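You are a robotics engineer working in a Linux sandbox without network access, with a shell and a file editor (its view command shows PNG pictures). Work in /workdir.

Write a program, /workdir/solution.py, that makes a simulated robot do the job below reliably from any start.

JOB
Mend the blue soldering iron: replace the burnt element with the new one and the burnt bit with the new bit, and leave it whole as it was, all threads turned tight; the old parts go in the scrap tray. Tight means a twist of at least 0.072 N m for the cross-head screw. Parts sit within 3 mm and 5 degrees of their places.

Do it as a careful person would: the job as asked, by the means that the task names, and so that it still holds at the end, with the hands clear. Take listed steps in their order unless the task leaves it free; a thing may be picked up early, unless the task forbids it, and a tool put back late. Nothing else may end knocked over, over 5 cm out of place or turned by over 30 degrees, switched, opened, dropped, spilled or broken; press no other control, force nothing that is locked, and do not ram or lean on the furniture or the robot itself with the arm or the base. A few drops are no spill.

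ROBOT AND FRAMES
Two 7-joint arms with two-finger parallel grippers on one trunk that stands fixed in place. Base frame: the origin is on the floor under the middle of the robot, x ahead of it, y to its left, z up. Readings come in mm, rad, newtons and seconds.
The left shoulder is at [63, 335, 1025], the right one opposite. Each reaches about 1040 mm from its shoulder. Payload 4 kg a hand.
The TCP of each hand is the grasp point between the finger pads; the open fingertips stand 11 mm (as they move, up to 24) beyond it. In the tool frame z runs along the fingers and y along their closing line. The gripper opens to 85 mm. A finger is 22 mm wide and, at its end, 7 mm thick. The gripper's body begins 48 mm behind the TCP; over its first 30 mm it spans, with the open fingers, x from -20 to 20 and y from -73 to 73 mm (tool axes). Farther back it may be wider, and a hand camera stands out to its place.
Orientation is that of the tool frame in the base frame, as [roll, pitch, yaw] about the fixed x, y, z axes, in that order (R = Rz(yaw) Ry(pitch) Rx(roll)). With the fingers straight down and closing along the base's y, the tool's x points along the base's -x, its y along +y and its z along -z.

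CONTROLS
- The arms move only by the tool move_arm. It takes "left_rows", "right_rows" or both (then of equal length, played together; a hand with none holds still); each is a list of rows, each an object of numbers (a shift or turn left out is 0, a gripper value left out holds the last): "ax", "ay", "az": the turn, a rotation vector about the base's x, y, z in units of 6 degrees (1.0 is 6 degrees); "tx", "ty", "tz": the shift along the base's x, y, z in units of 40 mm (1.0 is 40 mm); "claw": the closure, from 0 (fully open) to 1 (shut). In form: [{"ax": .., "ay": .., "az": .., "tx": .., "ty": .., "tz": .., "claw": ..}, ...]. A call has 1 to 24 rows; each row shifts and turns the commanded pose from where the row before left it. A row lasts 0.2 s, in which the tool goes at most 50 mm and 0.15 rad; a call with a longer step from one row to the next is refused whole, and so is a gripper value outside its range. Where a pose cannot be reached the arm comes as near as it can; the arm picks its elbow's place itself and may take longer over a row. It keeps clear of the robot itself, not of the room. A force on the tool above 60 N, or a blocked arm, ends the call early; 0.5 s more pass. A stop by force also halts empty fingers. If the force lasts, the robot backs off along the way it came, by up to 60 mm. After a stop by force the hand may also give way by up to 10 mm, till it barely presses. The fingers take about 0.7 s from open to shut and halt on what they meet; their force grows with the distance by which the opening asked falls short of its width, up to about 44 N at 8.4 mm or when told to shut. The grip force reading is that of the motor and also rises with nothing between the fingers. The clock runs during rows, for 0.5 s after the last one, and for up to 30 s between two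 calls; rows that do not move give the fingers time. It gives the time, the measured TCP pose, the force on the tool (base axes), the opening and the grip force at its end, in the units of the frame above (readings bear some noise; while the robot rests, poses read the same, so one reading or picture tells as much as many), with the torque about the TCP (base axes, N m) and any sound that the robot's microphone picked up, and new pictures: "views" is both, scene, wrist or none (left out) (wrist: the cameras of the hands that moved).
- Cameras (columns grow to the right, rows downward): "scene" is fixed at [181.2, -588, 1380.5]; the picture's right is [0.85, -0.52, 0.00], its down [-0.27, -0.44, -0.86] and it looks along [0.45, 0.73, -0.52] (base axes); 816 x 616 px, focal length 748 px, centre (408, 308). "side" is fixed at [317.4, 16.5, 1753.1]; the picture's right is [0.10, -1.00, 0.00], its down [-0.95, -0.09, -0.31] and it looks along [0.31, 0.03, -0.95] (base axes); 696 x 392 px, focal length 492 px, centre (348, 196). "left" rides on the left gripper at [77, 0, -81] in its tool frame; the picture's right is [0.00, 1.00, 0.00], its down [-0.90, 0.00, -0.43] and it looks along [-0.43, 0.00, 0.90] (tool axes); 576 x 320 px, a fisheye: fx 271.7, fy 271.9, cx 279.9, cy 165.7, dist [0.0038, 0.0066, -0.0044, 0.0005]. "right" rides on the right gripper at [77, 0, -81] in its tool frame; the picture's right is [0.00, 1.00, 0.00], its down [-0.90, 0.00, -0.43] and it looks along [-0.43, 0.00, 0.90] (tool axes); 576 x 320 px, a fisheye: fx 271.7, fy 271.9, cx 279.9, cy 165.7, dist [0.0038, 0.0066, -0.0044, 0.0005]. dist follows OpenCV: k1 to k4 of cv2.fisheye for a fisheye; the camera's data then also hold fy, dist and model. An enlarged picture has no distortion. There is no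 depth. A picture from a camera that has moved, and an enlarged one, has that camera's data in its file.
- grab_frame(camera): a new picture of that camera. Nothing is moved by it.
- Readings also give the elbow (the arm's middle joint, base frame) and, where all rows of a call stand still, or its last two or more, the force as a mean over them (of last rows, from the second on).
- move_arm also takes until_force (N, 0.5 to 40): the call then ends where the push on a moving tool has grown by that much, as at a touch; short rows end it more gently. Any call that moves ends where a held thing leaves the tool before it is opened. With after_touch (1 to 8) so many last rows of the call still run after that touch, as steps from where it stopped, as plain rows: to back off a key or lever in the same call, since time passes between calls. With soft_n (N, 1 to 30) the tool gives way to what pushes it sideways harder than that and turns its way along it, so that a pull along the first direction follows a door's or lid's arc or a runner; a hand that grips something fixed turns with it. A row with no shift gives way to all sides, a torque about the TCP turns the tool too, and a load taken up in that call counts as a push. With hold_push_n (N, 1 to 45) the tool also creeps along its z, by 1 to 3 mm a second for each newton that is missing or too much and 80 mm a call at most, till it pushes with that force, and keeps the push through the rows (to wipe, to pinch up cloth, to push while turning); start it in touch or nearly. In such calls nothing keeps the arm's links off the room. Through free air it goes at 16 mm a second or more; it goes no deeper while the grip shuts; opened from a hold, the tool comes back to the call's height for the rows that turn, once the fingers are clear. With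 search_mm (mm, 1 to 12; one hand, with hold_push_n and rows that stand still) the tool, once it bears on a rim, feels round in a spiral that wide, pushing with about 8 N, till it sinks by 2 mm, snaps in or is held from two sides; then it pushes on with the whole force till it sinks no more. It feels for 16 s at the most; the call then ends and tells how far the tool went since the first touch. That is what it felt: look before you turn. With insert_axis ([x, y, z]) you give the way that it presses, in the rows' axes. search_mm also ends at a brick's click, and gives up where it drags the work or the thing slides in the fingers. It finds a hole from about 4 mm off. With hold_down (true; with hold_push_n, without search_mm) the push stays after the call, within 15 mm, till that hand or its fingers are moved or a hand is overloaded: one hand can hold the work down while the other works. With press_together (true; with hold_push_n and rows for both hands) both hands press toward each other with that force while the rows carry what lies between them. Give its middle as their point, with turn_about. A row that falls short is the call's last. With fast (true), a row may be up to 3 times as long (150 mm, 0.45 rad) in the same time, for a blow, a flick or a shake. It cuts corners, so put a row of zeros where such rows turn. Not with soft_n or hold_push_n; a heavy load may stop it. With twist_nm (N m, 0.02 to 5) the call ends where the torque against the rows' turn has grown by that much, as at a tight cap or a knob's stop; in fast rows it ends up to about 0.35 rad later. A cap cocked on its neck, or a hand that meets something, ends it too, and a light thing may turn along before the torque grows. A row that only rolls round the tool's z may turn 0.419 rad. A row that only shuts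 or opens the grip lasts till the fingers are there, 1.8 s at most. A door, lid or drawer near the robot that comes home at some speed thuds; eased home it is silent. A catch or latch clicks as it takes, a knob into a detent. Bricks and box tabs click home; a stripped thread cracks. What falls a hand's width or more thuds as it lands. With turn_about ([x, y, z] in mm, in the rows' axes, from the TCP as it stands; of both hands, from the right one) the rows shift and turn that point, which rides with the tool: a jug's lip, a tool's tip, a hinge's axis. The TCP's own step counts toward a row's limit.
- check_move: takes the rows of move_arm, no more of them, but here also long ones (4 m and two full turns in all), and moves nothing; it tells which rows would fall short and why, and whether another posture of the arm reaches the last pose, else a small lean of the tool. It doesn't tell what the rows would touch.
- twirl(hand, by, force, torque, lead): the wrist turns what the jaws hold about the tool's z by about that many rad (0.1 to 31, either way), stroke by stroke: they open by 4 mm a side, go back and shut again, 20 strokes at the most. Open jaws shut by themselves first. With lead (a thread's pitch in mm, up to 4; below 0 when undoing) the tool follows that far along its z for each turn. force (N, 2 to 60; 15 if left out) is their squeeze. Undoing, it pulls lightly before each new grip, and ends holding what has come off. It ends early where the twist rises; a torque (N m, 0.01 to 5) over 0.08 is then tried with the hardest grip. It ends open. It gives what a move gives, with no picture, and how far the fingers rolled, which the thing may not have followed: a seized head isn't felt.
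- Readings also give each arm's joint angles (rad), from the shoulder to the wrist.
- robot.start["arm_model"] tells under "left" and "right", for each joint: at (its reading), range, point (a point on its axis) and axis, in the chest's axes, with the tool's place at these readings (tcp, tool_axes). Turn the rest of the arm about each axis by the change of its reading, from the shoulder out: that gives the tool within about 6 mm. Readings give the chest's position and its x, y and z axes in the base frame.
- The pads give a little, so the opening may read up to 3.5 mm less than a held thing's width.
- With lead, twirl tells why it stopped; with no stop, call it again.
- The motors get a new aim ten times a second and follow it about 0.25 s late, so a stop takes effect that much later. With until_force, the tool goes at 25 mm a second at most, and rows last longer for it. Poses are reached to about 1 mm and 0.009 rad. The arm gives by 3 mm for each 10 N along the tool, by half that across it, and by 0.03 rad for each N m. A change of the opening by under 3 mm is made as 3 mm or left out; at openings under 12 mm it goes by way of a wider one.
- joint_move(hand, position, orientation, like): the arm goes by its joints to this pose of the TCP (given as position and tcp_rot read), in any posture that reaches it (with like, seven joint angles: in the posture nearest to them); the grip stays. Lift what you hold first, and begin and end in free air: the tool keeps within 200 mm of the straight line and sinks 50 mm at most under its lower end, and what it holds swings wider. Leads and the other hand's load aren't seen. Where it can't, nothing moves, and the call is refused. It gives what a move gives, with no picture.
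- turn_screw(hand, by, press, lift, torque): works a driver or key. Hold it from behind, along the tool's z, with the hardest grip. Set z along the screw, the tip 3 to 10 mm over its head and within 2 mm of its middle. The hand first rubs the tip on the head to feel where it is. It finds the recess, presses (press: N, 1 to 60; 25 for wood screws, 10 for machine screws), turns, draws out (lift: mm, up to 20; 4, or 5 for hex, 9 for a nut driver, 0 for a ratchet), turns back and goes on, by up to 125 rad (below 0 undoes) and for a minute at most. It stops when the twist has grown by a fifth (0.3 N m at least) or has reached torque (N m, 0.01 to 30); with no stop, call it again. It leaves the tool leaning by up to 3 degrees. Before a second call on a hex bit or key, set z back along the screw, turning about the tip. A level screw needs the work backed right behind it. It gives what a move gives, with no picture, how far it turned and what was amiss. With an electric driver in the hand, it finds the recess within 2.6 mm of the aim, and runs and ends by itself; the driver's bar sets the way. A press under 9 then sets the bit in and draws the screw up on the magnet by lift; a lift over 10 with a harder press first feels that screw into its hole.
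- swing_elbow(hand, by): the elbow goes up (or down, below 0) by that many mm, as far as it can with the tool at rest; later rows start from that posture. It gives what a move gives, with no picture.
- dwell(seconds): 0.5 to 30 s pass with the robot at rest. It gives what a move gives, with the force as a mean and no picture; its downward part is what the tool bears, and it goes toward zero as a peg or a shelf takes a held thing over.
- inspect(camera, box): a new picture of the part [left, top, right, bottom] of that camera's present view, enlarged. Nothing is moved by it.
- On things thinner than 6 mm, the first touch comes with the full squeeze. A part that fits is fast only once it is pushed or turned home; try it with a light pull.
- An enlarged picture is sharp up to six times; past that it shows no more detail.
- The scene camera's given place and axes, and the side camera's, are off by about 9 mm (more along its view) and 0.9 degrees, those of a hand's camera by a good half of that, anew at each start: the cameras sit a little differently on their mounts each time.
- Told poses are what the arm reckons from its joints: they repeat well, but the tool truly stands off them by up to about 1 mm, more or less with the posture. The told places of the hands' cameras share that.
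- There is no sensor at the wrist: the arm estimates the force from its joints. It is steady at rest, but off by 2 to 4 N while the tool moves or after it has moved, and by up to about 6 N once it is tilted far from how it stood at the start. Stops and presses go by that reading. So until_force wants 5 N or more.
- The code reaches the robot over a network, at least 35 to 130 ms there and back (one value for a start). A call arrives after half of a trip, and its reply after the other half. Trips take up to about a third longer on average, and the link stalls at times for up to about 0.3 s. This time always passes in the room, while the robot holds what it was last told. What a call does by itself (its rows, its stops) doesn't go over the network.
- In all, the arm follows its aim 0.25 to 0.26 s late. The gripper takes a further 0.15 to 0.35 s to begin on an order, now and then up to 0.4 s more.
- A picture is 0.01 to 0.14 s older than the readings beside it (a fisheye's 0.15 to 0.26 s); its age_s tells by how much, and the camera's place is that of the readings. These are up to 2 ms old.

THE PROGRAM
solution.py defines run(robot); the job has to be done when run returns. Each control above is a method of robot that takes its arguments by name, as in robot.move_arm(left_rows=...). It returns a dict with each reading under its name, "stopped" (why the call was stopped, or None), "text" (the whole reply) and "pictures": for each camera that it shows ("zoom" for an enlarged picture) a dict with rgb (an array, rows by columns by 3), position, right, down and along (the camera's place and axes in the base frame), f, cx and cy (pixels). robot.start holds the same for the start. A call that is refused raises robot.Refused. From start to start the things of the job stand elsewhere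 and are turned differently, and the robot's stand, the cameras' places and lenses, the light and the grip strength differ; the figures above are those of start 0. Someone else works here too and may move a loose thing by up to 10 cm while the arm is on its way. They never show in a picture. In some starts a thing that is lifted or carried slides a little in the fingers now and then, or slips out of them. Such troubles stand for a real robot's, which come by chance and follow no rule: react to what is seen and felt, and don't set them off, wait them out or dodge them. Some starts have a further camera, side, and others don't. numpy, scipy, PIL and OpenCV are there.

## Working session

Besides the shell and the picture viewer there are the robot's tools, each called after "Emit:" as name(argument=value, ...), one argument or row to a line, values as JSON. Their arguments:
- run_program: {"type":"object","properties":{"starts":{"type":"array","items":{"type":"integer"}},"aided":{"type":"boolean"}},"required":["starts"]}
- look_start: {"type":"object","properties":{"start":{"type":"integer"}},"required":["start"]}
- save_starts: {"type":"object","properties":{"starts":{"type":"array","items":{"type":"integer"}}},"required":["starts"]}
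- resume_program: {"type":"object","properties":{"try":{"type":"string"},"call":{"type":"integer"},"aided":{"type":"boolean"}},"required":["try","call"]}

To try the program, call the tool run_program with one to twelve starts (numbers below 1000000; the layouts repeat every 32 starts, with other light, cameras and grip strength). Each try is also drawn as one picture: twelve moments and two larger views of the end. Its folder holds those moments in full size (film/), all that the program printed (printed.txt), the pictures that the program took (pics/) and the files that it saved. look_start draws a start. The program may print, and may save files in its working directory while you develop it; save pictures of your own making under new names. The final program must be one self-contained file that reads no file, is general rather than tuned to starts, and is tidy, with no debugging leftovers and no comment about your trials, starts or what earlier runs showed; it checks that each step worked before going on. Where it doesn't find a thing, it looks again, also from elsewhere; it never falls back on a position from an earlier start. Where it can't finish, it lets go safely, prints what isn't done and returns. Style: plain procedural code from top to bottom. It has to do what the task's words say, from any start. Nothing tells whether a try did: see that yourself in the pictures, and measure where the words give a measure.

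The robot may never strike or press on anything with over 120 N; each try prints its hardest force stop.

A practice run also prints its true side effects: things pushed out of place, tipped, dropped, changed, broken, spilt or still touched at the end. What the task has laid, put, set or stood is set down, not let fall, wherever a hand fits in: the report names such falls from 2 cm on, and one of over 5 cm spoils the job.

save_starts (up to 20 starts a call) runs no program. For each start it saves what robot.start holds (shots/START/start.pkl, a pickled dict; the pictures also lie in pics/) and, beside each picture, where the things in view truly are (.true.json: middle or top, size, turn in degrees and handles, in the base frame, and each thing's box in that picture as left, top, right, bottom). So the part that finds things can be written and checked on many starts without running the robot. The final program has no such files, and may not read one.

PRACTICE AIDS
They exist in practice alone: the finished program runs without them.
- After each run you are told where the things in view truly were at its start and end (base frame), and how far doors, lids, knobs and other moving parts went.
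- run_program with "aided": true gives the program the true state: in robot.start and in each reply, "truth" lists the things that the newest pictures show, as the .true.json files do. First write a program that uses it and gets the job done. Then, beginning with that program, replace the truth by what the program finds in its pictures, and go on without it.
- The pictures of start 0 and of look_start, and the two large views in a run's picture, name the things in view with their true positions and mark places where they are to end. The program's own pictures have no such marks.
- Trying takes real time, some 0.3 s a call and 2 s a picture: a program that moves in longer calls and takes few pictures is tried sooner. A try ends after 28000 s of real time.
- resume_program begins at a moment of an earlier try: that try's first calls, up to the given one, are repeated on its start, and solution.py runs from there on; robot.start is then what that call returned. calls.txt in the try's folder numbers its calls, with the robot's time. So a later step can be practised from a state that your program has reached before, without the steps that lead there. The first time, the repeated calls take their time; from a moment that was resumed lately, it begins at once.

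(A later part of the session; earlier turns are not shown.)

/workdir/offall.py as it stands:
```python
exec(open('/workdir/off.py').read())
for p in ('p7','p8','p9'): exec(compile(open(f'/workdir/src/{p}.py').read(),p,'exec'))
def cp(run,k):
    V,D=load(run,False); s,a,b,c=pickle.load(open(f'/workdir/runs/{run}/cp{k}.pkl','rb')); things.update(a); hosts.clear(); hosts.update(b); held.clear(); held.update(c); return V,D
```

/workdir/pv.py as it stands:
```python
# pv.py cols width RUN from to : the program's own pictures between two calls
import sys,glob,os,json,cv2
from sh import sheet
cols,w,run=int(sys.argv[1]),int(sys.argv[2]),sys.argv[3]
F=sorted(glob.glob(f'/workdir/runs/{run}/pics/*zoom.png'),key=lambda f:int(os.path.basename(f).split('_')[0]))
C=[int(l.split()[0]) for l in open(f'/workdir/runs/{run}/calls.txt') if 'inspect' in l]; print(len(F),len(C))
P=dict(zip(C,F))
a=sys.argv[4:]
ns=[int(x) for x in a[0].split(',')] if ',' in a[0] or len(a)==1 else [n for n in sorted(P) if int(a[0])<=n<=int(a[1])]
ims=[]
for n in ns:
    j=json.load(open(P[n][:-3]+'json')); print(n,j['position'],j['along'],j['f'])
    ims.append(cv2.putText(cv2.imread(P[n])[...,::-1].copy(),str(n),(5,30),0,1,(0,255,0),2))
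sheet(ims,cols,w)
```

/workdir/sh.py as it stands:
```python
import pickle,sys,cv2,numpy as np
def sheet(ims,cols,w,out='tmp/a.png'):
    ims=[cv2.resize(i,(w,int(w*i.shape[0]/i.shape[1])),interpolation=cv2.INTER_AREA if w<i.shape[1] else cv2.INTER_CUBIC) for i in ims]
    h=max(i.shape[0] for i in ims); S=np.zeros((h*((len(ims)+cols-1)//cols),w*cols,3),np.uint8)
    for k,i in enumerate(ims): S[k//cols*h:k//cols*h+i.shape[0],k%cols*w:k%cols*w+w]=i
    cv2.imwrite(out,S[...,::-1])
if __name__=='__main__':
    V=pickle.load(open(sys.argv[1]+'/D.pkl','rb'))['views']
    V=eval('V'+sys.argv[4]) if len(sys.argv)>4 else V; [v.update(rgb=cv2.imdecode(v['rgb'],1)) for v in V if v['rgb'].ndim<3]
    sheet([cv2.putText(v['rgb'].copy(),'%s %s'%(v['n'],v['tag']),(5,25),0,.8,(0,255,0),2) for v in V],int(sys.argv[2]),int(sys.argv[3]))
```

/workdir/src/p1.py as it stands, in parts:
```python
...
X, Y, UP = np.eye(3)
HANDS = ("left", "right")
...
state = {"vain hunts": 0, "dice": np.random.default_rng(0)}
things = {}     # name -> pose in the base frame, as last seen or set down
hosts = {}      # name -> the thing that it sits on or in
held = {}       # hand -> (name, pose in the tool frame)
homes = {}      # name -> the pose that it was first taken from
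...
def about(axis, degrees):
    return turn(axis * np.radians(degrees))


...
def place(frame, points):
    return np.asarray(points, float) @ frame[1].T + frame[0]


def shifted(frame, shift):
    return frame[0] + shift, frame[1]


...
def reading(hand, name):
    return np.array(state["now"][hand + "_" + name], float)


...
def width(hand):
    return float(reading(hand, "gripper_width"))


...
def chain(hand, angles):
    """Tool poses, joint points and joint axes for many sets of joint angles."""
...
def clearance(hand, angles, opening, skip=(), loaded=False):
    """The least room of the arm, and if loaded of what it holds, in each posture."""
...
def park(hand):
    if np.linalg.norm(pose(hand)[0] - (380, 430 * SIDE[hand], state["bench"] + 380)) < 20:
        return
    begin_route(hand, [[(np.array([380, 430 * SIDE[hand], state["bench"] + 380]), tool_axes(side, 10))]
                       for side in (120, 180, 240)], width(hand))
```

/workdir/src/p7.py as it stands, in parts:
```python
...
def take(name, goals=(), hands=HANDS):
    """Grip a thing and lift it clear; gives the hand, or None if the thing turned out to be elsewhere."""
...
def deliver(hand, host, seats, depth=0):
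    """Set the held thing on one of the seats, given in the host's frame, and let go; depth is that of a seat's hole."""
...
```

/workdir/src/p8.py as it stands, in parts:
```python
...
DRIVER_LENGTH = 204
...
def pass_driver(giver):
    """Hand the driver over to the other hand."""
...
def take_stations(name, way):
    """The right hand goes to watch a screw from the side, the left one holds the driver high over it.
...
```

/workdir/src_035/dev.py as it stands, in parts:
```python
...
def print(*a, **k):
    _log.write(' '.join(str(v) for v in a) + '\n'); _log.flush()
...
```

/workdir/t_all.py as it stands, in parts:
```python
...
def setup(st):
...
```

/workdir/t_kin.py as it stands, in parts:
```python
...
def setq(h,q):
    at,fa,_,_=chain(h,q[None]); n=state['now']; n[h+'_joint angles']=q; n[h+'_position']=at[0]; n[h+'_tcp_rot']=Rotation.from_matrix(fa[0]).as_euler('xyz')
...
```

View /workdir/tmp/a.png

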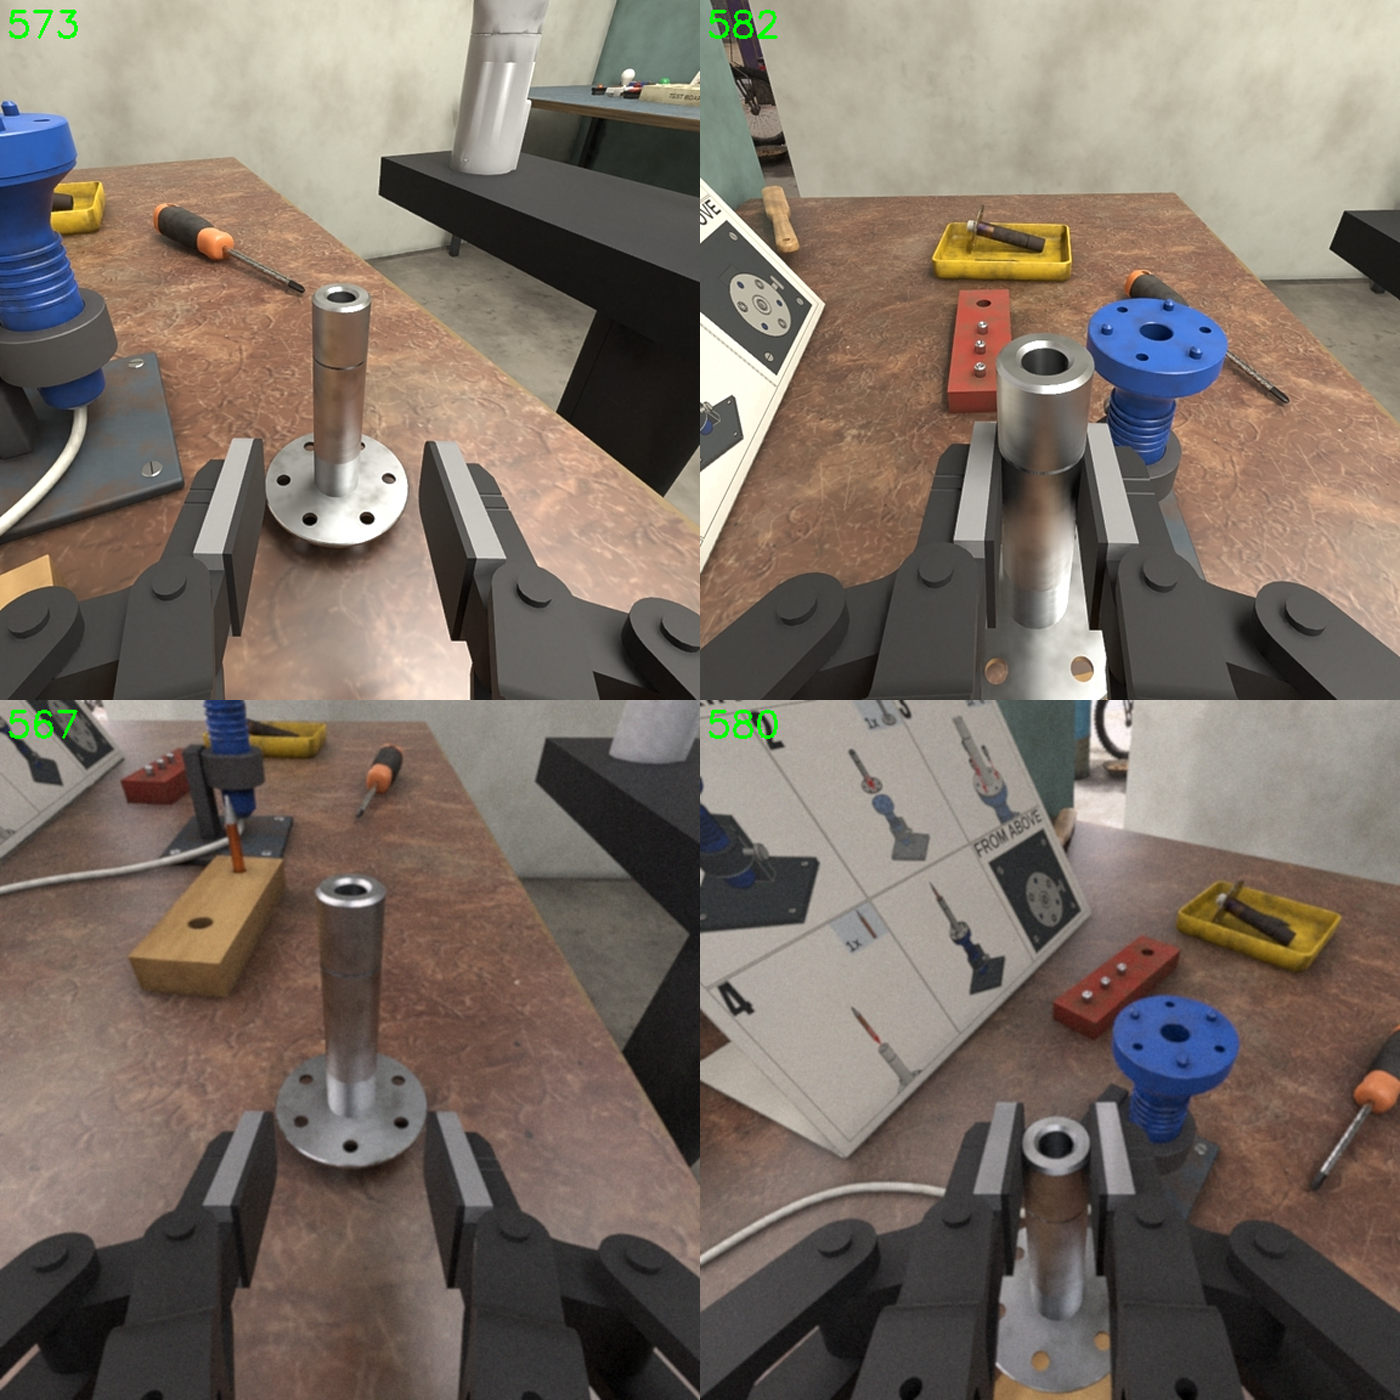

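```bash
cd /workdir && python pv.py 12 130 035_start1002 560 1000 > tmp/o.txt; head -1 tmp/o.txt; wc -l tmp/o.txt
```

```text
362 362
77 tmp/o.txt
```

View /workdir/tmp/a.png

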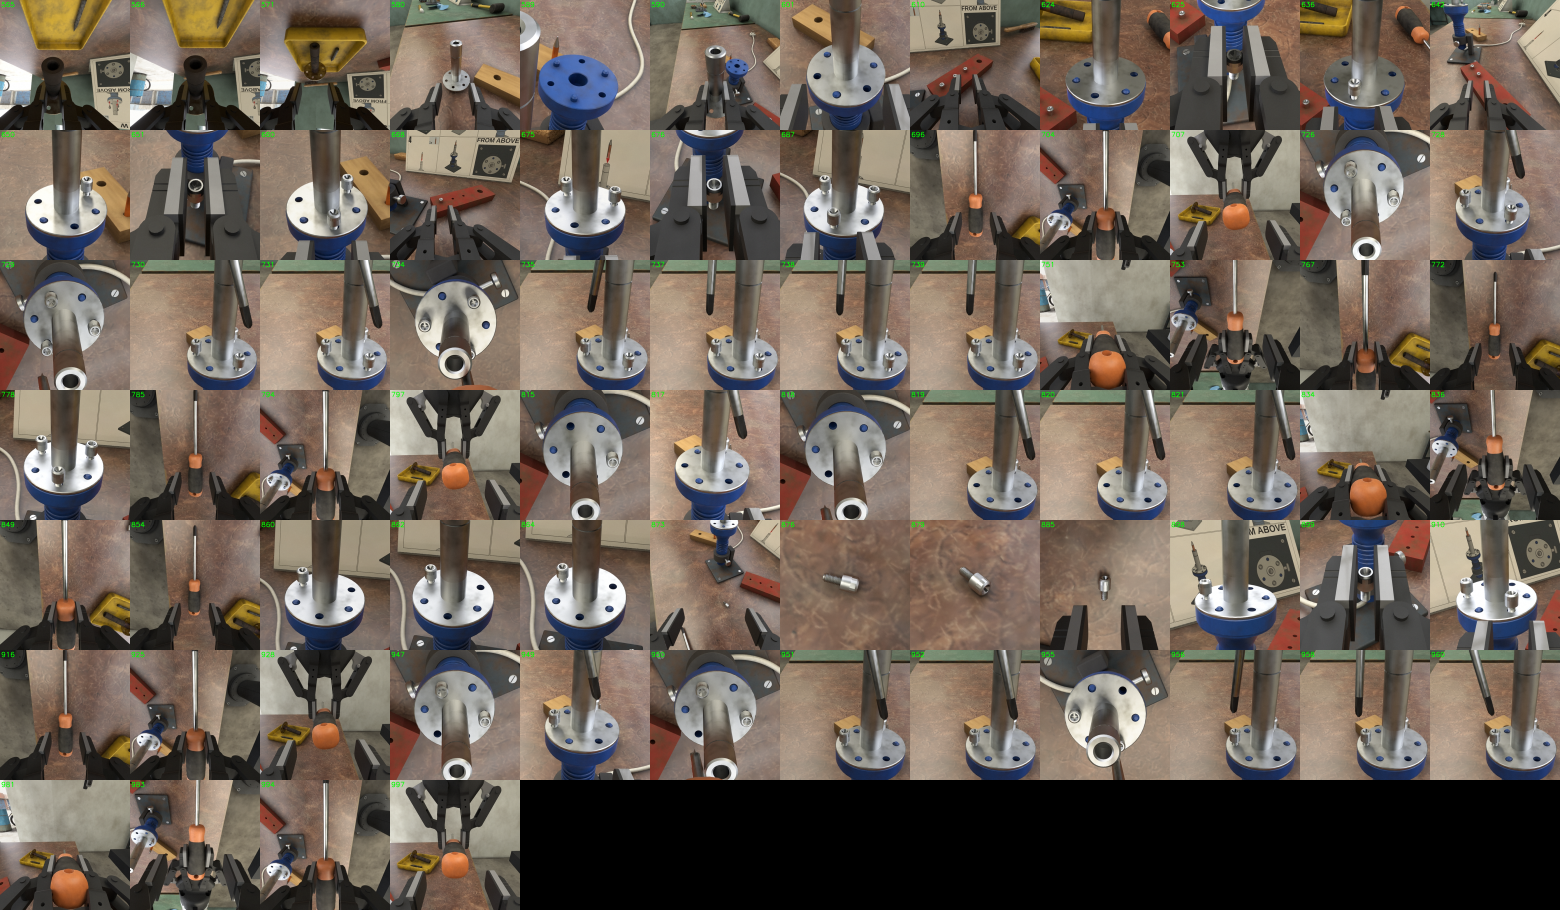

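```bash
cd /workdir && python pv.py 4 390 035_start1002 696 753; awk '$1>=690 && $1<822' runs/035_start1002/calls.txt | awk '{printf "%s %s %s | ", $1,$2,substr($4,1,1)} END{print ""}'
```

```text
362 362
696 [457.9, -147.7, 902.4] [0.0367, -0.4566, -0.889] 373.3
704 [501.5, -135.6, 1050.7] [0.0035, 0.461, -0.8874] 373.3
707 [501.4, 140.0, 1040.6] [-0.0049, -0.884, -0.4675] 528.3
726 [483.2, 81.5, 1206.8] [0.5689, -0.2833, -0.7721] 2061.2
728 [604.7, -133.9, 998.3] [-0.0018, 0.7921, -0.6104] 1052.0
729 [511.1, 64.0, 1148.2] [0.4582, -0.2255, -0.8598] 1731.9
730 [604.7, -133.9, 998.3] [-0.0018, 0.792, -0.6105] 987.0
731 [604.7, -133.9, 998.3] [-0.0018, 0.792, -0.6105] 987.0
734 [695.7, -22.2, 1166.6] [-0.3226, 0.1414, -0.9359] 1790.6
735 [604.7, -134.2, 998.4] [-0.0016, 0.792, -0.6105] 994.3
737 [604.7, -133.9, 998.4] [-0.0017, 0.792, -0.6105] 987.0
738 [604.7, -133.9, 998.3] [-0.0018, 0.792, -0.6105] 987.0
739 [604.7, -133.9, 998.3] [-0.0018, 0.792, -0.6105] 987.0
751 [498.2, 65.7, 1038.1] [0.0028, -0.8877, -0.4604] 370.8
753 [500.8, -184.8, 1083.0] [-0.0066, 0.6609, -0.7503] 510.8
690 1435.6 j | 691 1438.4 j | 692 1441.2 j | 693 1444.0 j | 694 1445.2 m | 695 1448.1 j | 696 1448.5 i | 697 1450.5 m | 698 1452.3 m | 699 1453.1 m | 700 1454.8 m | 701 1456.2 m | 702 1457.8 m | 703 1466.4 j | 704 1466.8 i | 705 1471.3 j | 706 1475.4 j | 707 1475.9 i | 708 1479.5 m | 709 1480.4 m | 710 1481.8 m | 711 1483.0 m | 712 1484.4 m | 713 1486.3 j | 714 1488.7 j | 715 1491.1 j | 716 1493.8 j | 717 1496.3 j | 718 1499.4 j | 719 1502.6 j | 720 1504.0 j | 721 1507.8 j | 722 1514.5 j | 723 1519.1 j | 724 1526.8 j | 725 1528.4 j | 726 1528.8 i | 727 1532.9 m | 728 1533.3 i | 729 1534.1 i | 730 1534.8 i | 731 1535.7 i | 732 1537.2 m | 733 1541.1 m | 734 1541.5 i | 735 1542.3 i | 736 1545.2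 m | 737 1545.7 i | 738 1546.5 i | 739 1547.4 i | 740 1551.2 j | 741 1554.5 j | 742 1557.8 j | 743 1558.6 m | 744 1563.2 j | 745 1566.8 j | 746 1570.2 j | 747 1575.5 j | 748 1578.0 j | 749 1580.5 j | 750 1582.5 j | 751 1583.0 i | 752 1590.0 j | 753 1590.4 i | 754 1594.2 m | 755 1595.0 m | 756 1595.8 m | 757 1597.2 m | 758 1598.6 m | 759 1600.0 m | 760 1603.1 j | 761 1606.1 j | 762 1609.2 j | 763 1611.8 j | 764 1614.3 j | 765 1617.0 j | 766 1619.4 j | 767 1620.0 i | 768 1624.4 m | 769 1627.1 m | 770 1628.3 m | 771 1630.4 m | 772 1630.8 i | 773 1635.3 j | 774 1638.0 j | 775 1640.8 j | 776 1643.9 j | 777 1646.4 j | 778 1646.8 i | 779 1650.3 j | 780 1653.1 j | 781 1656.0 j | 782 1658.4 j | 783 1659.2 m | 784 1661.9 j | 785 1662.3 i | 786 1664.3 m | 787 1666.1 m | 788 1666.9 m | 789 1667.7 m | 790 1669.1 m | 791 1670.5 m | 792 1671.4 m | 793 1680.4 j | 794 1680.8 i | 795 1685.3 j | 796 1689.5 j | 797 1689.9 i | 798 1693.7 m | 799 1695.6 m | 800 1697.0 m | 801 1698.2 m | 802 1700.2 j | 803 1702.8 j | 804 1705.2 j | 805 1707.9 j | 806 1710.3 j | 807 1713.5 j | 808 1716.6 j | 809 1718.0 j | 810 1721.7 j | 811 1728.5 j | 812 1733.0 j | 813 1740.7 j | 814 1742.3 j | 815 1742.9 i | 816 1747.0 m | 817 1747.4 i | 818 1748.1 i | 819 1748.9 i | 820 1749.8 i | 821 1750.7 i | 
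```

View /workdir/tmp/a.png

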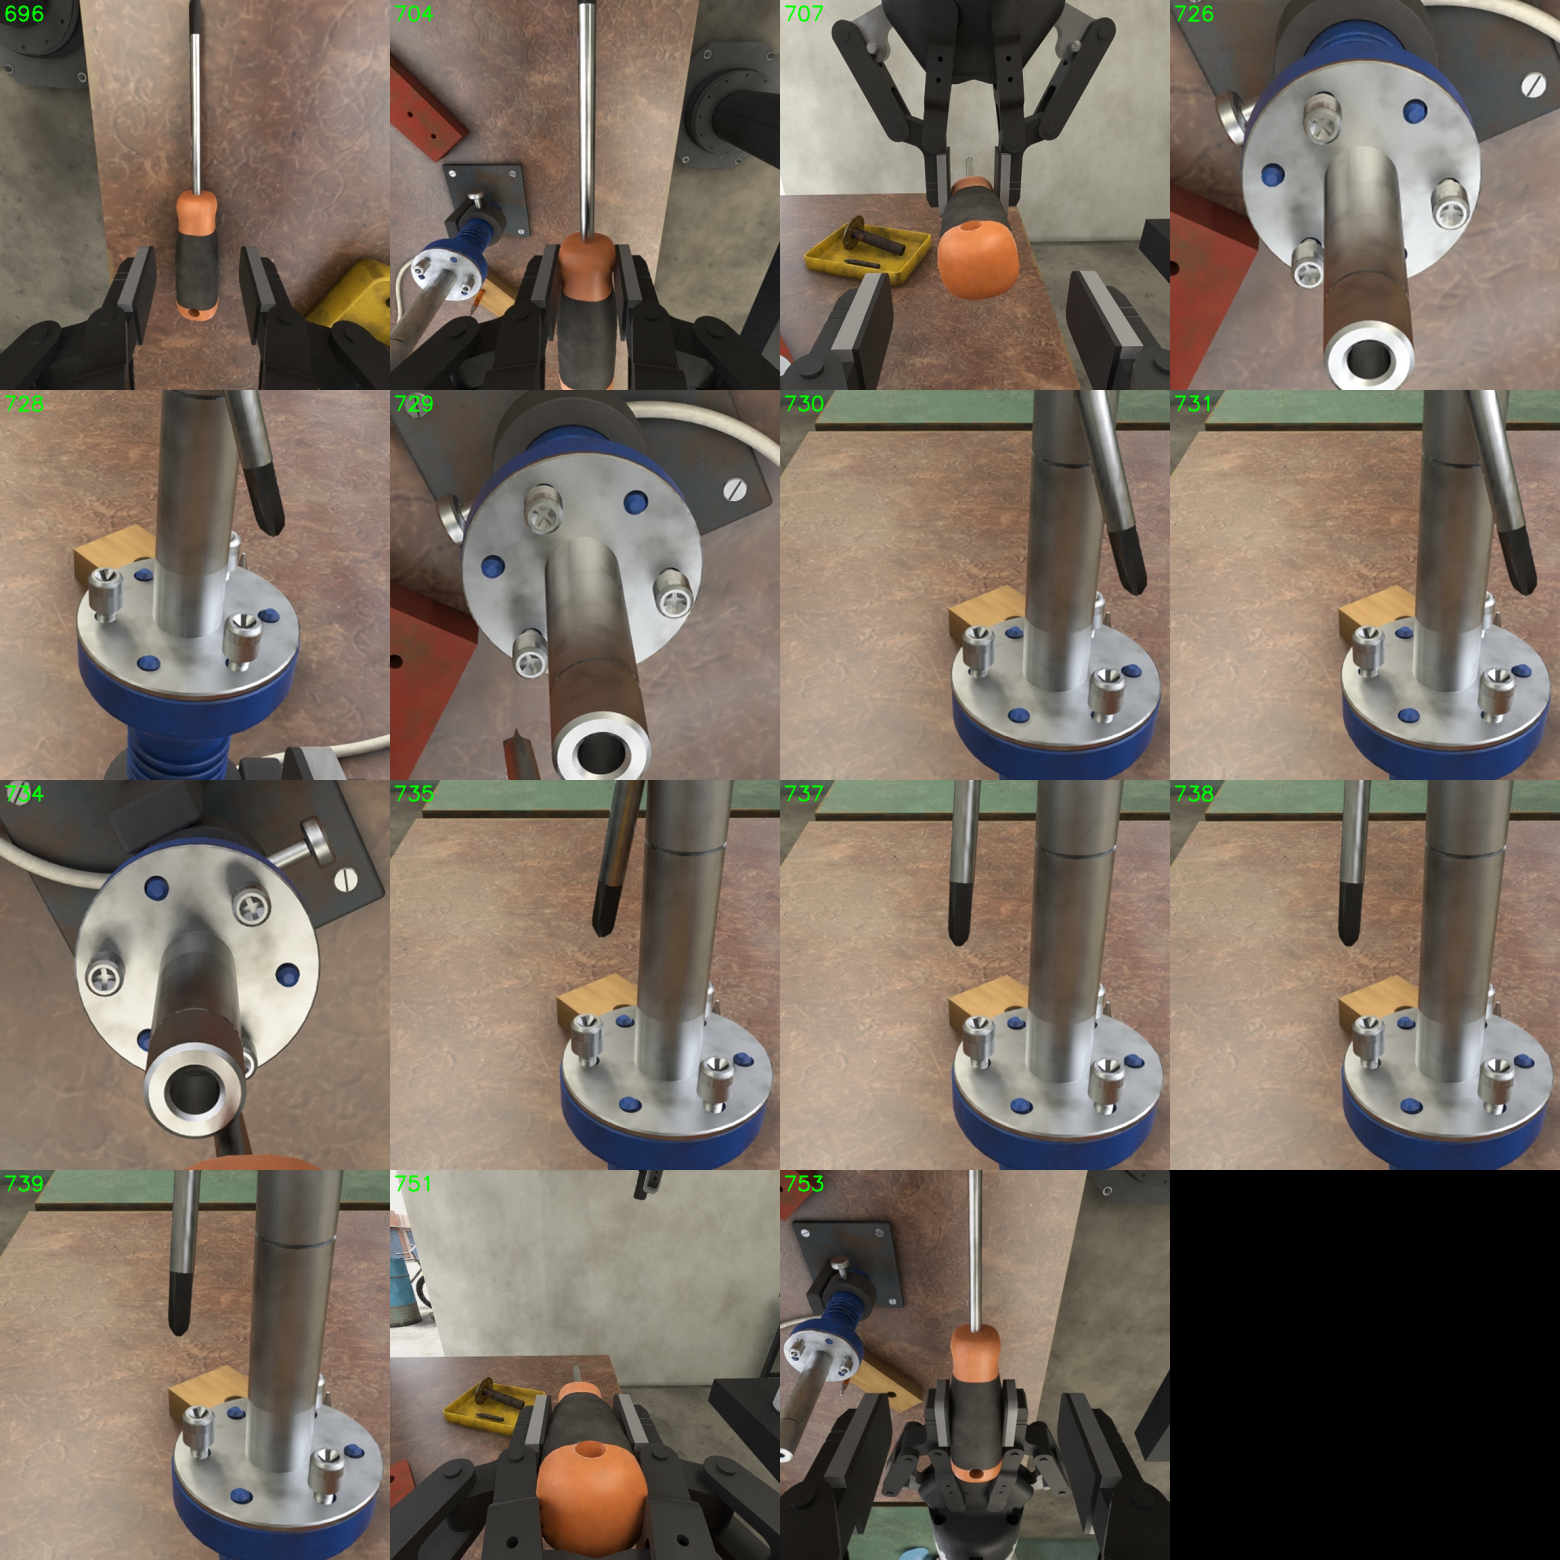

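```bash
cd /workdir && cat t_all.py; sed -n 30,60p t_kin.py; ls shots | head -50 | tr '\n' ' '; ls *.py | tr '\n' ' '
```

```text
exec(open('/workdir/offall.py').read())
import warnings; warnings.simplefilter('ignore')
def setup(st):
    s=pickle.load(open(f'/workdir/shots/{st}/start.pkl','rb')); T={}
    for f in glob.glob(f'/workdir/shots/{st}/pics/*.true.json'):
        j=json.load(open(f)); j=j if isinstance(j,list) else j.get('things',j)
        for t in j: T[t['name']]=[t]
    state.clear(); things.clear(); hosts.clear(); held.clear()
    state.update(dice=np.random.default_rng(0),now=dict(s),arms=s['arm_model'],bench=740.,mounts={h:MOUNT for h in HANDS})
    F=true_frames(T)
    if 'new element' not in F and 'new element' in T:
        t=T['new element'][0]; R=about(UP,t['yaw'])@about(Y,103.5); F['new element']=(np.array(t['centre'])-R[:,2]*49-UP*8,R)
    dice=np.random.default_rng(st); I=F['iron'][0]
    F.setdefault('rack',(np.array([dice.uniform(630,770),I[1]-dice.uniform(130,200),740]),about(UP,dice.uniform(-125,-50))))
    F.setdefault('spares',(np.array([dice.uniform(525,750),I[1]+dice.uniform(180,290),740]),about(UP,dice.uniform(-125,-50))))
    things.update(F); things['leaflet']=upright((I[0]+LEAFLET_GAP,I[1],740))
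    put_on('old element','iron',upright(ELEMENT_SEAT)); put_on('old bit','iron',upright(BIT_SEAT))
    for n in SCREWS: put_on(n,'iron',screw_seat(n,LOOSE))
    if 'spares' in things: put_on('new bit','spares',upright(SPARE_BIT_SEAT))
    for h in HANDS:
        c,p=rate_routes(h,[[(np.array([380, 430 * SIDE[h], state["bench"] + 380]), tool_axes(side, 10))] for side in (120,180,240)],85)
        state['now'][h+'_joint angles']=p[c.argmin()]
    return T
def step(name,host,seats,depth=0):
    if name not in things or host not in things: return '%s: n/a'%name[:7]
    c,h,g,_=choose_grip(name,[join(things[host],s) for s in seats],HANDS)
    hosts.pop(name,None); things[name]=join(things[host],seats[0])
    if depth: hosts[name]=host
    return '%.1f%s'%(c,h[0])
if __name__=='__main__':
  for st in map(int,sys.argv[1:]):
    T=setup(st); t=time.time()
    out=[step('old bit','tray',tray_seats('bit',-30))]
    out.append('drv %.1f'%choose_grip('driver',(),['right'])[0] if 'driver' in things else 'n/a')
    for n,x in zip(SCREWS,(-60,-30,0)): out.append(step(n,'rack',[upright((x,0,12.5))],9.5))
    out.append(step("old element", "tray", tray_seats("element", 14)))
    out.append(step("new element", "iron", [upright(ELEMENT_SEAT)], 10.5))
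    for n in reversed(SCREWS): out.append(step(n,'iron',[screw_seat(n,LOOSE)],4.5))
    out.append(step("new bit", "iron", [upright(BIT_SEAT)], 22.5))
    print(st,things['iron'][0][:2],things['rack'][0][:2].round(),out,'%.0fs'%(time.time()-t),flush=True)
        out.append((st,title,np.linalg.norm((P-np.clip(P,lo,hi))[:,:2],axis=1).max(),P[:,2].max(),np.linalg.norm(np.diff(P,axis=0),axis=1).sum(),state['dq'],len(WAY),time.time()-t))
    return out
with Pool(2) as P: R=sum(P.map(job,[int(a) for a in sys.argv[1:]],1),[])
A=np.array([r[2:] for r in R]); ok=A[:,0]<999; print('failed',[r[:2] for r in R if r[2]==999])
for t in dict.fromkeys(r[1] for r in R):
    a=np.array([r[2:] for r in R if r[1]==t and r[2]<999]); print('%-32s stray %3.0f max %3.0f  z %4.0f len %4.0f dq %.1f steps %.1f t %.0f'%(t,a[:,0].mean(),a[:,0].max(),*a[:,1:].mean(0)))
print('ALL',A[ok].mean(0),'stray>40:',(A[ok,0]>40).mean())
0 1 10 11 12 13 14 15 16 17 18 19 2 20 21 22 23 24 25 26 27 28 29 3 30 31 4 5 6 7 8 9 cal0.py cal1.py cal2.py dims.py drops.py e.py ed.py kin.py lib0.py mkdrops.py off.py offall.py pv.py sh.py solution.py t1.py t2.py t_absent.py t_aim.py t_aim2.py t_all.py t_all2.py t_b1.py t_b2.py t_balls.py t_bare.py t_bare2.py t_bench.py t_c2.py t_c3.py t_cam.py t_cases.py t_ch.py t_diff.py t_drop.py t_fl.py t_h.py t_h2.py t_hand.py t_hv.py t_kin.py t_leaf.py t_lean.py t_lie.py t_lie2.py t_m.py t_m2.py t_near.py t_near2.py t_nov.py t_pairs.py t_pass.py t_paths.py t_pk.py t_pr.py t_q.py t_q2.py t_q3.py t_r.py t_reach.py t_ref.py t_refit.py t_search.py t_sh.py t_spin.py t_st.py t_stand.py t_sv.py t_tip.py t_tool.py t_tool2.py t_way.py t_when.py th.py tools_sheet.py vc.py vf.py vis0.py vv.py vz.py 
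```

Emit:
save_starts(
  starts=[1001,1002,1003,1004],
)

```text
shots/1001: start.pkl, pics/000_scene.true.json, pics/000_right.true.json, pics/000_left.true.json, pics/000_side.true.json
shots/1002: start.pkl, pics/000_scene.true.json, pics/000_right.true.json, pics/000_left.true.json, pics/000_side.true.json
shots/1003: start.pkl, pics/000_scene.true.json, pics/000_right.true.json, pics/000_left.true.json, pics/000_side.true.json
shots/1004: start.pkl, pics/000_scene.true.json, pics/000_right.true.json, pics/000_left.true.json, pics/000_side.true.json
```

```bash
cd /workdir && cat > t_drv.py <<'E'
exec(open('/workdir/t_kin.py').read().split("def job")[0])
VERB=True
def joint_step(h,q):
    q0=reading(h,'joint angles'); L=np.linspace(q0,q,30)
    if VERB:
        s='%s dq %s max6 %.2f to %s'%(h,q-q0,np.abs(q-q0)[:6].max(),chain(h,q[None])[0][0])
        if h in held:
            at,fa,_,_=chain(h,L); tip=at+fa@place(held[h][1],DRIVER_LENGTH*UP)
            s+=' room %.0f tip %s'%(clearance(h,L,width(h),loaded=True).min(),tip[-1]-things['iron'][0])
        print('   ',s,'q',q)
    setq(h,q); return True
def refine(views,parts,spread): return parts[0][1],1
def look(*a): return None
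def set_fingers(h,o): state['now'][h+'_gripper_width']=max(o,28)
if __name__=='__main__':
    st=int(sys.argv[1]); setup(st); homes.clear(); state['name']='driver'
    for h in HANDS: setq(h,reading(h,'joint angles'))
    things.setdefault('driver',(np.array([470,-313,757.]),about(UP,95)@about(Y,91.8)))
    things.pop('old bit'); hosts.pop('old bit')
    for rep in range(2):
        print('take'); take('driver',hands=['right']); print('pass'); pass_driver('right')
        print('stations'); take_stations('first screw',-1)
        print('pass back'); pass_driver('left'); park('left'); deliver('right',None,[shifted(homes['driver'],6*UP)]) if 0 else None
        things['driver']=homes['driver']; held.clear(); park('right')
E
python t_drv.py 1002 2>&1 | cut -c1-230 | head -70
```

```text
take
    right dq [ 0.8   0.69  0.34  0.32 -0.52 -0.66  0.51] max6 0.80 to [ 462.32 -225.24  822.27] q [ 0.87  0.71  0.9   1.94 -0.7   0.84  2.06]
pass
    right dq [ 0.04 -0.21 -0.27 -0.58  0.47  0.51 -3.99] max6 0.58 to [500.   -56.4  969.99] room 9 tip [-125.   -193.86   70.43] q [ 0.85  0.57  0.54  1.39 -0.33  1.25 -1.86]
    left dq [-0.27  0.53 -0.57  0.12 -0.51 -0.2   0.58] max6 0.57 to [459.13 209.26 955.77] q [-0.22  0.55 -0.03  1.74 -0.7   1.3   2.13]
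    left dq [-0.27  0.53 -0.57  0.12 -0.51 -0.2   0.58] max6 0.57 to [500.    62.   960.67] q [-0.49  1.07 -0.6   1.86 -1.21  1.11  2.71]
stations
    right dq [-0.02 -0.1   0.05  0.05 -0.08  0.18 -0.09] max6 0.18 to [ 439.46  -89.46 1081.62] q [ 0.82  0.43  0.6   1.28 -0.38  1.64 -1.98]
    right dq [-0.32 -0.02  0.05  0.04  0.41 -0.56  0.12] max6 0.56 to [ 639.83 -380.25 1111.18] q [ 0.5   0.41  0.65  1.32  0.03  1.08 -1.86]
    right dq [-0.32 -0.02  0.05  0.04  0.41 -0.56  0.12] max6 0.56 to [ 673.61 -669.2  1239.82] q [ 0.17  0.39  0.71  1.36  0.44  0.52 -1.73]
    right dq [-0.38  0.13 -0.73  0.09  0.37 -0.11  0.46] max6 0.73 to [ 758.54 -550.84 1078.49] q [-0.21  0.52 -0.02  1.45  0.8   0.41 -1.28]
    right dq [-0.38  0.13 -0.73  0.09  0.37 -0.11  0.46] max6 0.73 to [ 787.95 -388.14 1049.24] q [-0.59  0.65 -0.75  1.54  1.17  0.3  -0.82]
    right dq [ 0.12  0.14  0.18 -0.08  0.39 -0.81  0.04] max6 0.81 to [ 816.71 -216.32 1086.74] q [-0.47  0.79 -0.57  1.46  1.56 -0.52 -0.77]
    right dq [ 0.12  0.14  0.18 -0.08  0.39 -0.81  0.04] max6 0.81 to [ 635.49  -99.05 1049.24] q [-0.35  0.93 -0.39  1.38  1.94 -1.33 -0.73]
    right dq [0.09 0.17 0.09 0.09 0.   0.08 0.07] max6 0.17 to [603.   -71.15 905.54] q [-0.25  1.09 -0.3   1.47  1.94 -1.25 -0.66]
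    left dq [-0.12 -0.34 -0.11  0.24 -0.21 -0.11 -0.02] max6 0.34 to [ 475.      7.05 1043.85] room 31 tip [-126.   -170.55  139.31] q [-0.48  0.76 -0.77  2.09 -1.57  0.87  2.77]
    left dq [ 0.51 -0.12  0.63 -0.65  0.65  0.55 -1.99] max6 0.65 to [ 496.82   23.04 1043.85] room 64 tip [-172.48 -125.73   75.95] q [ 0.03  0.65 -0.14  1.44 -0.91  1.42  0.78]
    left dq [ 0.6  -0.27  0.75  0.15 -0.09 -0.16 -1.28] max6 0.75 to [ 519.23   39.   1084.3 ] room 35 tip [-90.05 -88.05  83.08] q [ 0.62  0.37  0.61  1.59 -1.    1.25 -0.5 ]
    left dq [ 0.45  0.43  0.77 -0.87  0.38  0.65 -2.5 ] max6 0.87 to [ 541.59   55.8  1147.54] room 33 tip [-56.8   71.66 110.86] q [ 1.07  0.8   1.38  0.72 -0.62  1.9  -2.99]
    left dq [-0.03 -0.11 -0.04  0.21 -0.21 -0.2   0.2 ] max6 0.21 to [ 569.29   39.5  1147.72] room 25 tip [-22.    0.  109.5] q [ 1.04  0.69  1.34  0.93 -0.84  1.7  -2.79]
pass back
    right dq [ 0.08 -0.39  0.2   0.08 -0.66  0.86  0.33] max6 0.86 to [ 825.57 -293.08 1001.44] q [-0.18  0.7  -0.1   1.55  1.29 -0.38 -0.33]
    right dq [ 0.08 -0.39  0.2   0.08 -0.66  0.86  0.33] max6 0.86 to [ 667.74 -534.64 1107.27] q [-0.1   0.31  0.1   1.63  0.63  0.48  0.01]
    right dq [ 0.08 -0.39  0.2   0.08 -0.66  0.86  0.33] max6 0.86 to [ 380. -430. 1120.] q [-0.02 -0.08  0.31  1.71 -0.03  1.34  0.34]
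    left dq [ 0.06 -0.01  0.08  0.02 -0.05 -0.11  0.01] max6 0.11 to [ 592.48   25.23 1171.4 ] room 25 tip [ 22.31 -20.27 140.19] q [ 1.1   0.69  1.42  0.95 -0.88  1.59 -2.78]
    left dq [ 0.34  0.42  0.45  0.51  0.37 -0.68 -0.12] max6 0.68 to [ 638.52  180.16 1170.27] room 47 tip [126.79 252.2  220.29] q [ 1.44  1.11  1.87  1.46 -0.51  0.91 -2.9 ]
    left dq [-0.06 -0.25 -0.45  0.01  0.52 -0.04  0.43] max6 0.52 to [ 636.84  199.95 1112.58] room 164 tip [110.34 274.4  145.14] q [ 1.37  0.86  1.42  1.47  0.01  0.87 -2.47]
    left dq [-0.06 -0.25 -0.45  0.01  0.52 -0.04  0.43] max6 0.52 to [ 644.13  137.31 1123.01] room 161 tip [135.71 188.23 155.57] q [ 1.31  0.61  0.98  1.48  0.52  0.83 -2.04]
    left dq [-0.34 -0.06 -0.24  0.21  0.2  -0.9   0.59] max6 0.90 to [ 735.73   68.72 1084.54] room 48 tip [251.79  23.94 128.99] q [ 0.97  0.55  0.74  1.69  0.72 -0.07 -1.45]
    left dq [-0.34 -0.06 -0.24  0.21  0.2  -0.9   0.59] max6 0.90 to [ 651.64  -14.34 1123.01] room 48 tip [ 127.71 -156.24  211.91] q [ 0.62  0.49  0.5   1.9   0.92 -0.98 -0.87]
    left dq [-0.66  0.18 -0.75 -0.12  0.6  -0.38  0.12] max6 0.75 to [ 516.95  -42.46 1123.01] room 93 tip [-106.28 -223.42  243.75] q [-0.03  0.67 -0.25  1.78  1.52 -1.35 -0.74]
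    left dq [-0.03  0.3   0.06  0.08  0.06 -0.02  0.43] max6 0.30 to [500.   -12.97 958.5 ] room 41 tip [-125.   -193.88   70.88] q [-0.06  0.97 -0.2   1.86  1.58 -1.37 -0.31]
    right dq [ 0.79  0.59  0.1  -0.49 -0.2   0.1  -2.28] max6 0.79 to [ 500.    -59.02 1044.95] q [ 0.77  0.51  0.41  1.22 -0.23  1.44 -1.95]
    left dq [ 0.06 -0.35  0.15 -0.05 -0.58  0.94  0.22] max6 0.94 to [746.33 283.75 972.9 ] q [-0.13  0.61  0.02  1.81  1.14 -0.53 -0.11]
    left dq [ 0.06 -0.35  0.15 -0.05 -0.58  0.94  0.22] max6 0.94 to [ 633.01  527.57 1078.02] q [-0.07  0.26  0.17  1.76  0.55  0.41  0.11]
    left dq [ 0.06 -0.35  0.15 -0.05 -0.58  0.94  0.22] max6 0.94 to [ 380.  430. 1120.] q [-0.01 -0.08  0.32  1.71 -0.03  1.34  0.34]
    right dq [-0.28 -0.62  0.23  0.3   0.43  0.17  0.99] max6 0.62 to [ 380. -430. 1120.] q [ 0.49 -0.07  0.63  1.69  0.18  1.4  -0.93]
take
    right dq [-0.26  0.34 -0.54  0.11  0.13 -0.34  0.95] max6 0.54 to [ 466.68 -355.57  982.02] q [0.23 0.28 0.09 1.8  0.31 1.06 0.03]
    right dq [-0.26  0.34 -0.54  0.11  0.13 -0.34  0.95] max6 0.54 to [ 462.32 -225.24  822.27] q [-0.04  0.62 -0.45  1.91  0.44  0.72  0.98]
pass
    right dq [ 0.8  -0.14  0.84 -0.55 -0.78  0.63 -2.82] max6 0.84 to [500.   -56.4  969.99] room 9 tip [-125.   -193.86   70.43] q [ 0.81  0.56  0.45  1.39 -0.28  1.24 -1.89]
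    left dq [-0.28  0.61 -0.53  0.07 -0.55 -0.18  1.16] max6 0.61 to [447.97 204.22 941.09] q [-0.29  0.53 -0.21  1.78 -0.58  1.17  1.5 ]
    left dq [-0.28  0.61 -0.53  0.07 -0.55 -0.18  1.16] max6 0.61 to [500.    62.   960.67] q [-0.57  1.13 -0.74  1.85 -1.12  0.99  2.66]
stations
    right dq [-0.02 -0.1   0.05  0.05 -0.08  0.18 -0.09] max6 0.18 to [ 438.99  -91.42 1081.27] q [ 0.77  0.41  0.51  1.28 -0.33  1.63 -2.01]
    right dq [-0.32 -0.02  0.07  0.04  0.4  -0.56  0.13] max6 0.56 to [ 643.04 -377.21 1112.11] q [ 0.46  0.4   0.58  1.32  0.07  1.07 -1.89]
    right dq [-0.32 -0.02  0.07  0.04  0.4  -0.56  0.13] max6 0.56 to [ 679.24 -664.38 1241.19] q [ 0.14  0.38  0.65  1.36  0.47  0.51 -1.76]
    right dq [-0.37  0.14 -0.72  0.09  0.38 -0.11  0.45] max6 0.72 to [ 762.84 -543.38 1077.67] q [-0.23  0.52 -0.07  1.45  0.85  0.4  -1.31]
    right dq [-0.37  0.14 -0.72  0.09  0.38 -0.11  0.45] max6 0.72 to [ 789.3  -381.3  1049.24] q [-0.61  0.66 -0.8   1.54  1.23  0.3  -0.86]
    right dq [ 0.13  0.13  0.21 -0.08  0.36 -0.82  0.07] max6 0.82 to [ 813.05 -211.59 1084.  ] q [-0.47  0.79 -0.59  1.46  1.58 -0.52 -0.79]
    right dq [ 0.13  0.13  0.21 -0.08  0.36 -0.82  0.07] max6 0.82 to [ 635.23  -98.75 1049.24] q [-0.34  0.92 -0.38  1.38  1.94 -1.34 -0.73]
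    right dq [ 0.09  0.17  0.09  0.09 -0.    0.08  0.07] max6 0.17 to [603.   -71.15 905.54] q [-0.25  1.09 -0.29  1.47  1.94 -1.25 -0.66]
    left dq [-0.16 -0.31 -0.17  0.24 -0.27 -0.16  0.03] max6 0.31 to [ 474.99    7.04 1043.85] room 31 tip [-124.54 -170.26  138.82] q [-0.59  0.86 -0.97  2.1  -1.54  0.69  2.77]
    left dq [ 0.56 -0.21  0.74 -0.66  0.67  0.69 -2.04] max6 0.74 to [ 496.8    23.02 1043.85] room 55 tip [-172.22 -125.48   75.41] q [-0.02  0.65 -0.23  1.44 -0.87  1.38  0.73]
    left dq [ 0.64 -0.29  0.81  0.14 -0.09 -0.15 -1.28] max6 0.81 to [ 519.24   38.99 1084.24] room 33 tip [-88.96 -84.54  80.1 ] q [ 0.62  0.36  0.57  1.58 -0.95  1.23 -0.55]
    left dq [ 0.46  0.44  0.81 -0.86  0.33  0.68 -2.44] max6 0.86 to [ 541.58   55.79 1147.54] room 33 tip [-56.82  71.66 110.86] q [ 1.07  0.8   1.39  0.72 -0.62  1.9  -2.99]
    left dq [-0.03 -0.1  -0.04  0.21 -0.22 -0.2   0.21] max6 0.22 to [ 569.27   39.49 1147.72] room 25 tip [-22.    0.  109.5] q [ 1.04  0.7   1.35  0.93 -0.84  1.7  -2.79]
pass back
    right dq [ 0.07 -0.39  0.2   0.08 -0.66  0.87  0.33] max6 0.87 to [ 825.9  -293.25 1002.61] q [-0.17  0.7  -0.09  1.55  1.28 -0.39 -0.33]
    right dq [ 0.07 -0.39  0.2   0.08 -0.66  0.87  0.33] max6 0.87 to [ 667.99 -534.78 1108.02] q [-0.1   0.31  0.11  1.63  0.62  0.48  0.01]
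    right dq [ 0.07 -0.39  0.2   0.08 -0.66  0.87  0.33] max6 0.87 to [ 380. -430. 1120.] q [-0.02 -0.08  0.31  1.71 -0.03  1.34  0.34]
    left dq [ 0.06 -0.01  0.08  0.02 -0.05 -0.11  0.01] max6 0.11 to [ 592.44   25.19 1171.4 ] room 25 tip [ 22.27 -20.29 140.19] q [ 1.1   0.69  1.42  0.95 -0.89  1.59 -2.78]
    left dq [ 0.34  0.42  0.45  0.5   0.37 -0.68 -0.12] max6 0.68 to [ 638.48  180.19 1170.24] room 47 tip [126.63 252.34 220.21] q [ 1.44  1.11  1.87  1.46 -0.52  0.91 -2.9 ]
    left dq [-0.06 -0.25 -0.45  0.01  0.52 -0.04  0.43] max6 0.52 to [ 636.68  200.19 1112.47] room 164 tip [109.91 274.83 144.94] q [ 1.37  0.86  1.42  1.47  0.    0.87 -2.47]
    left dq [-0.06 -0.25 -0.45  0.01  0.52 -0.04  0.43] max6 0.52 to [ 644.03  137.59 1123.01] room 161 tip [135.35 188.81 155.47] q [ 1.31  0.61  0.98  1.48  0.52  0.83 -2.04]
    left dq [-0.34 -0.06 -0.24  0.21  0.2  -0.9   0.59] max6 0.90 to [ 736.06   69.29 1084.81] room 48 tip [252.2   24.87 129.29] q [ 0.97  0.55  0.74  1.69  0.72 -0.07 -1.45]
    left dq [-0.34 -0.06 -0.24  0.21  0.2  -0.9   0.59] max6 0.90 to [ 651.7   -14.26 1123.01] room 48 tip [ 127.87 -156.04  211.82] q [ 0.63  0.49  0.5   1.9   0.92 -0.97 -0.87]
    left dq [-0.66  0.18 -0.75 -0.12  0.6  -0.38  0.12] max6 0.75 to [ 516.95  -42.46 1123.01] room 93 tip [-106.27 -223.42  243.75] q [-0.03  0.67 -0.25  1.78  1.52 -1.35 -0.74]
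    left dq [-0.03  0.3   0.06  0.08  0.06 -0.02  0.43] max6 0.30 to [500.   -12.97 958.5 ] room 41 tip [-125.   -193.88   70.88] q [-0.06  0.97 -0.2   1.86  1.58 -1.37 -0.31]
```

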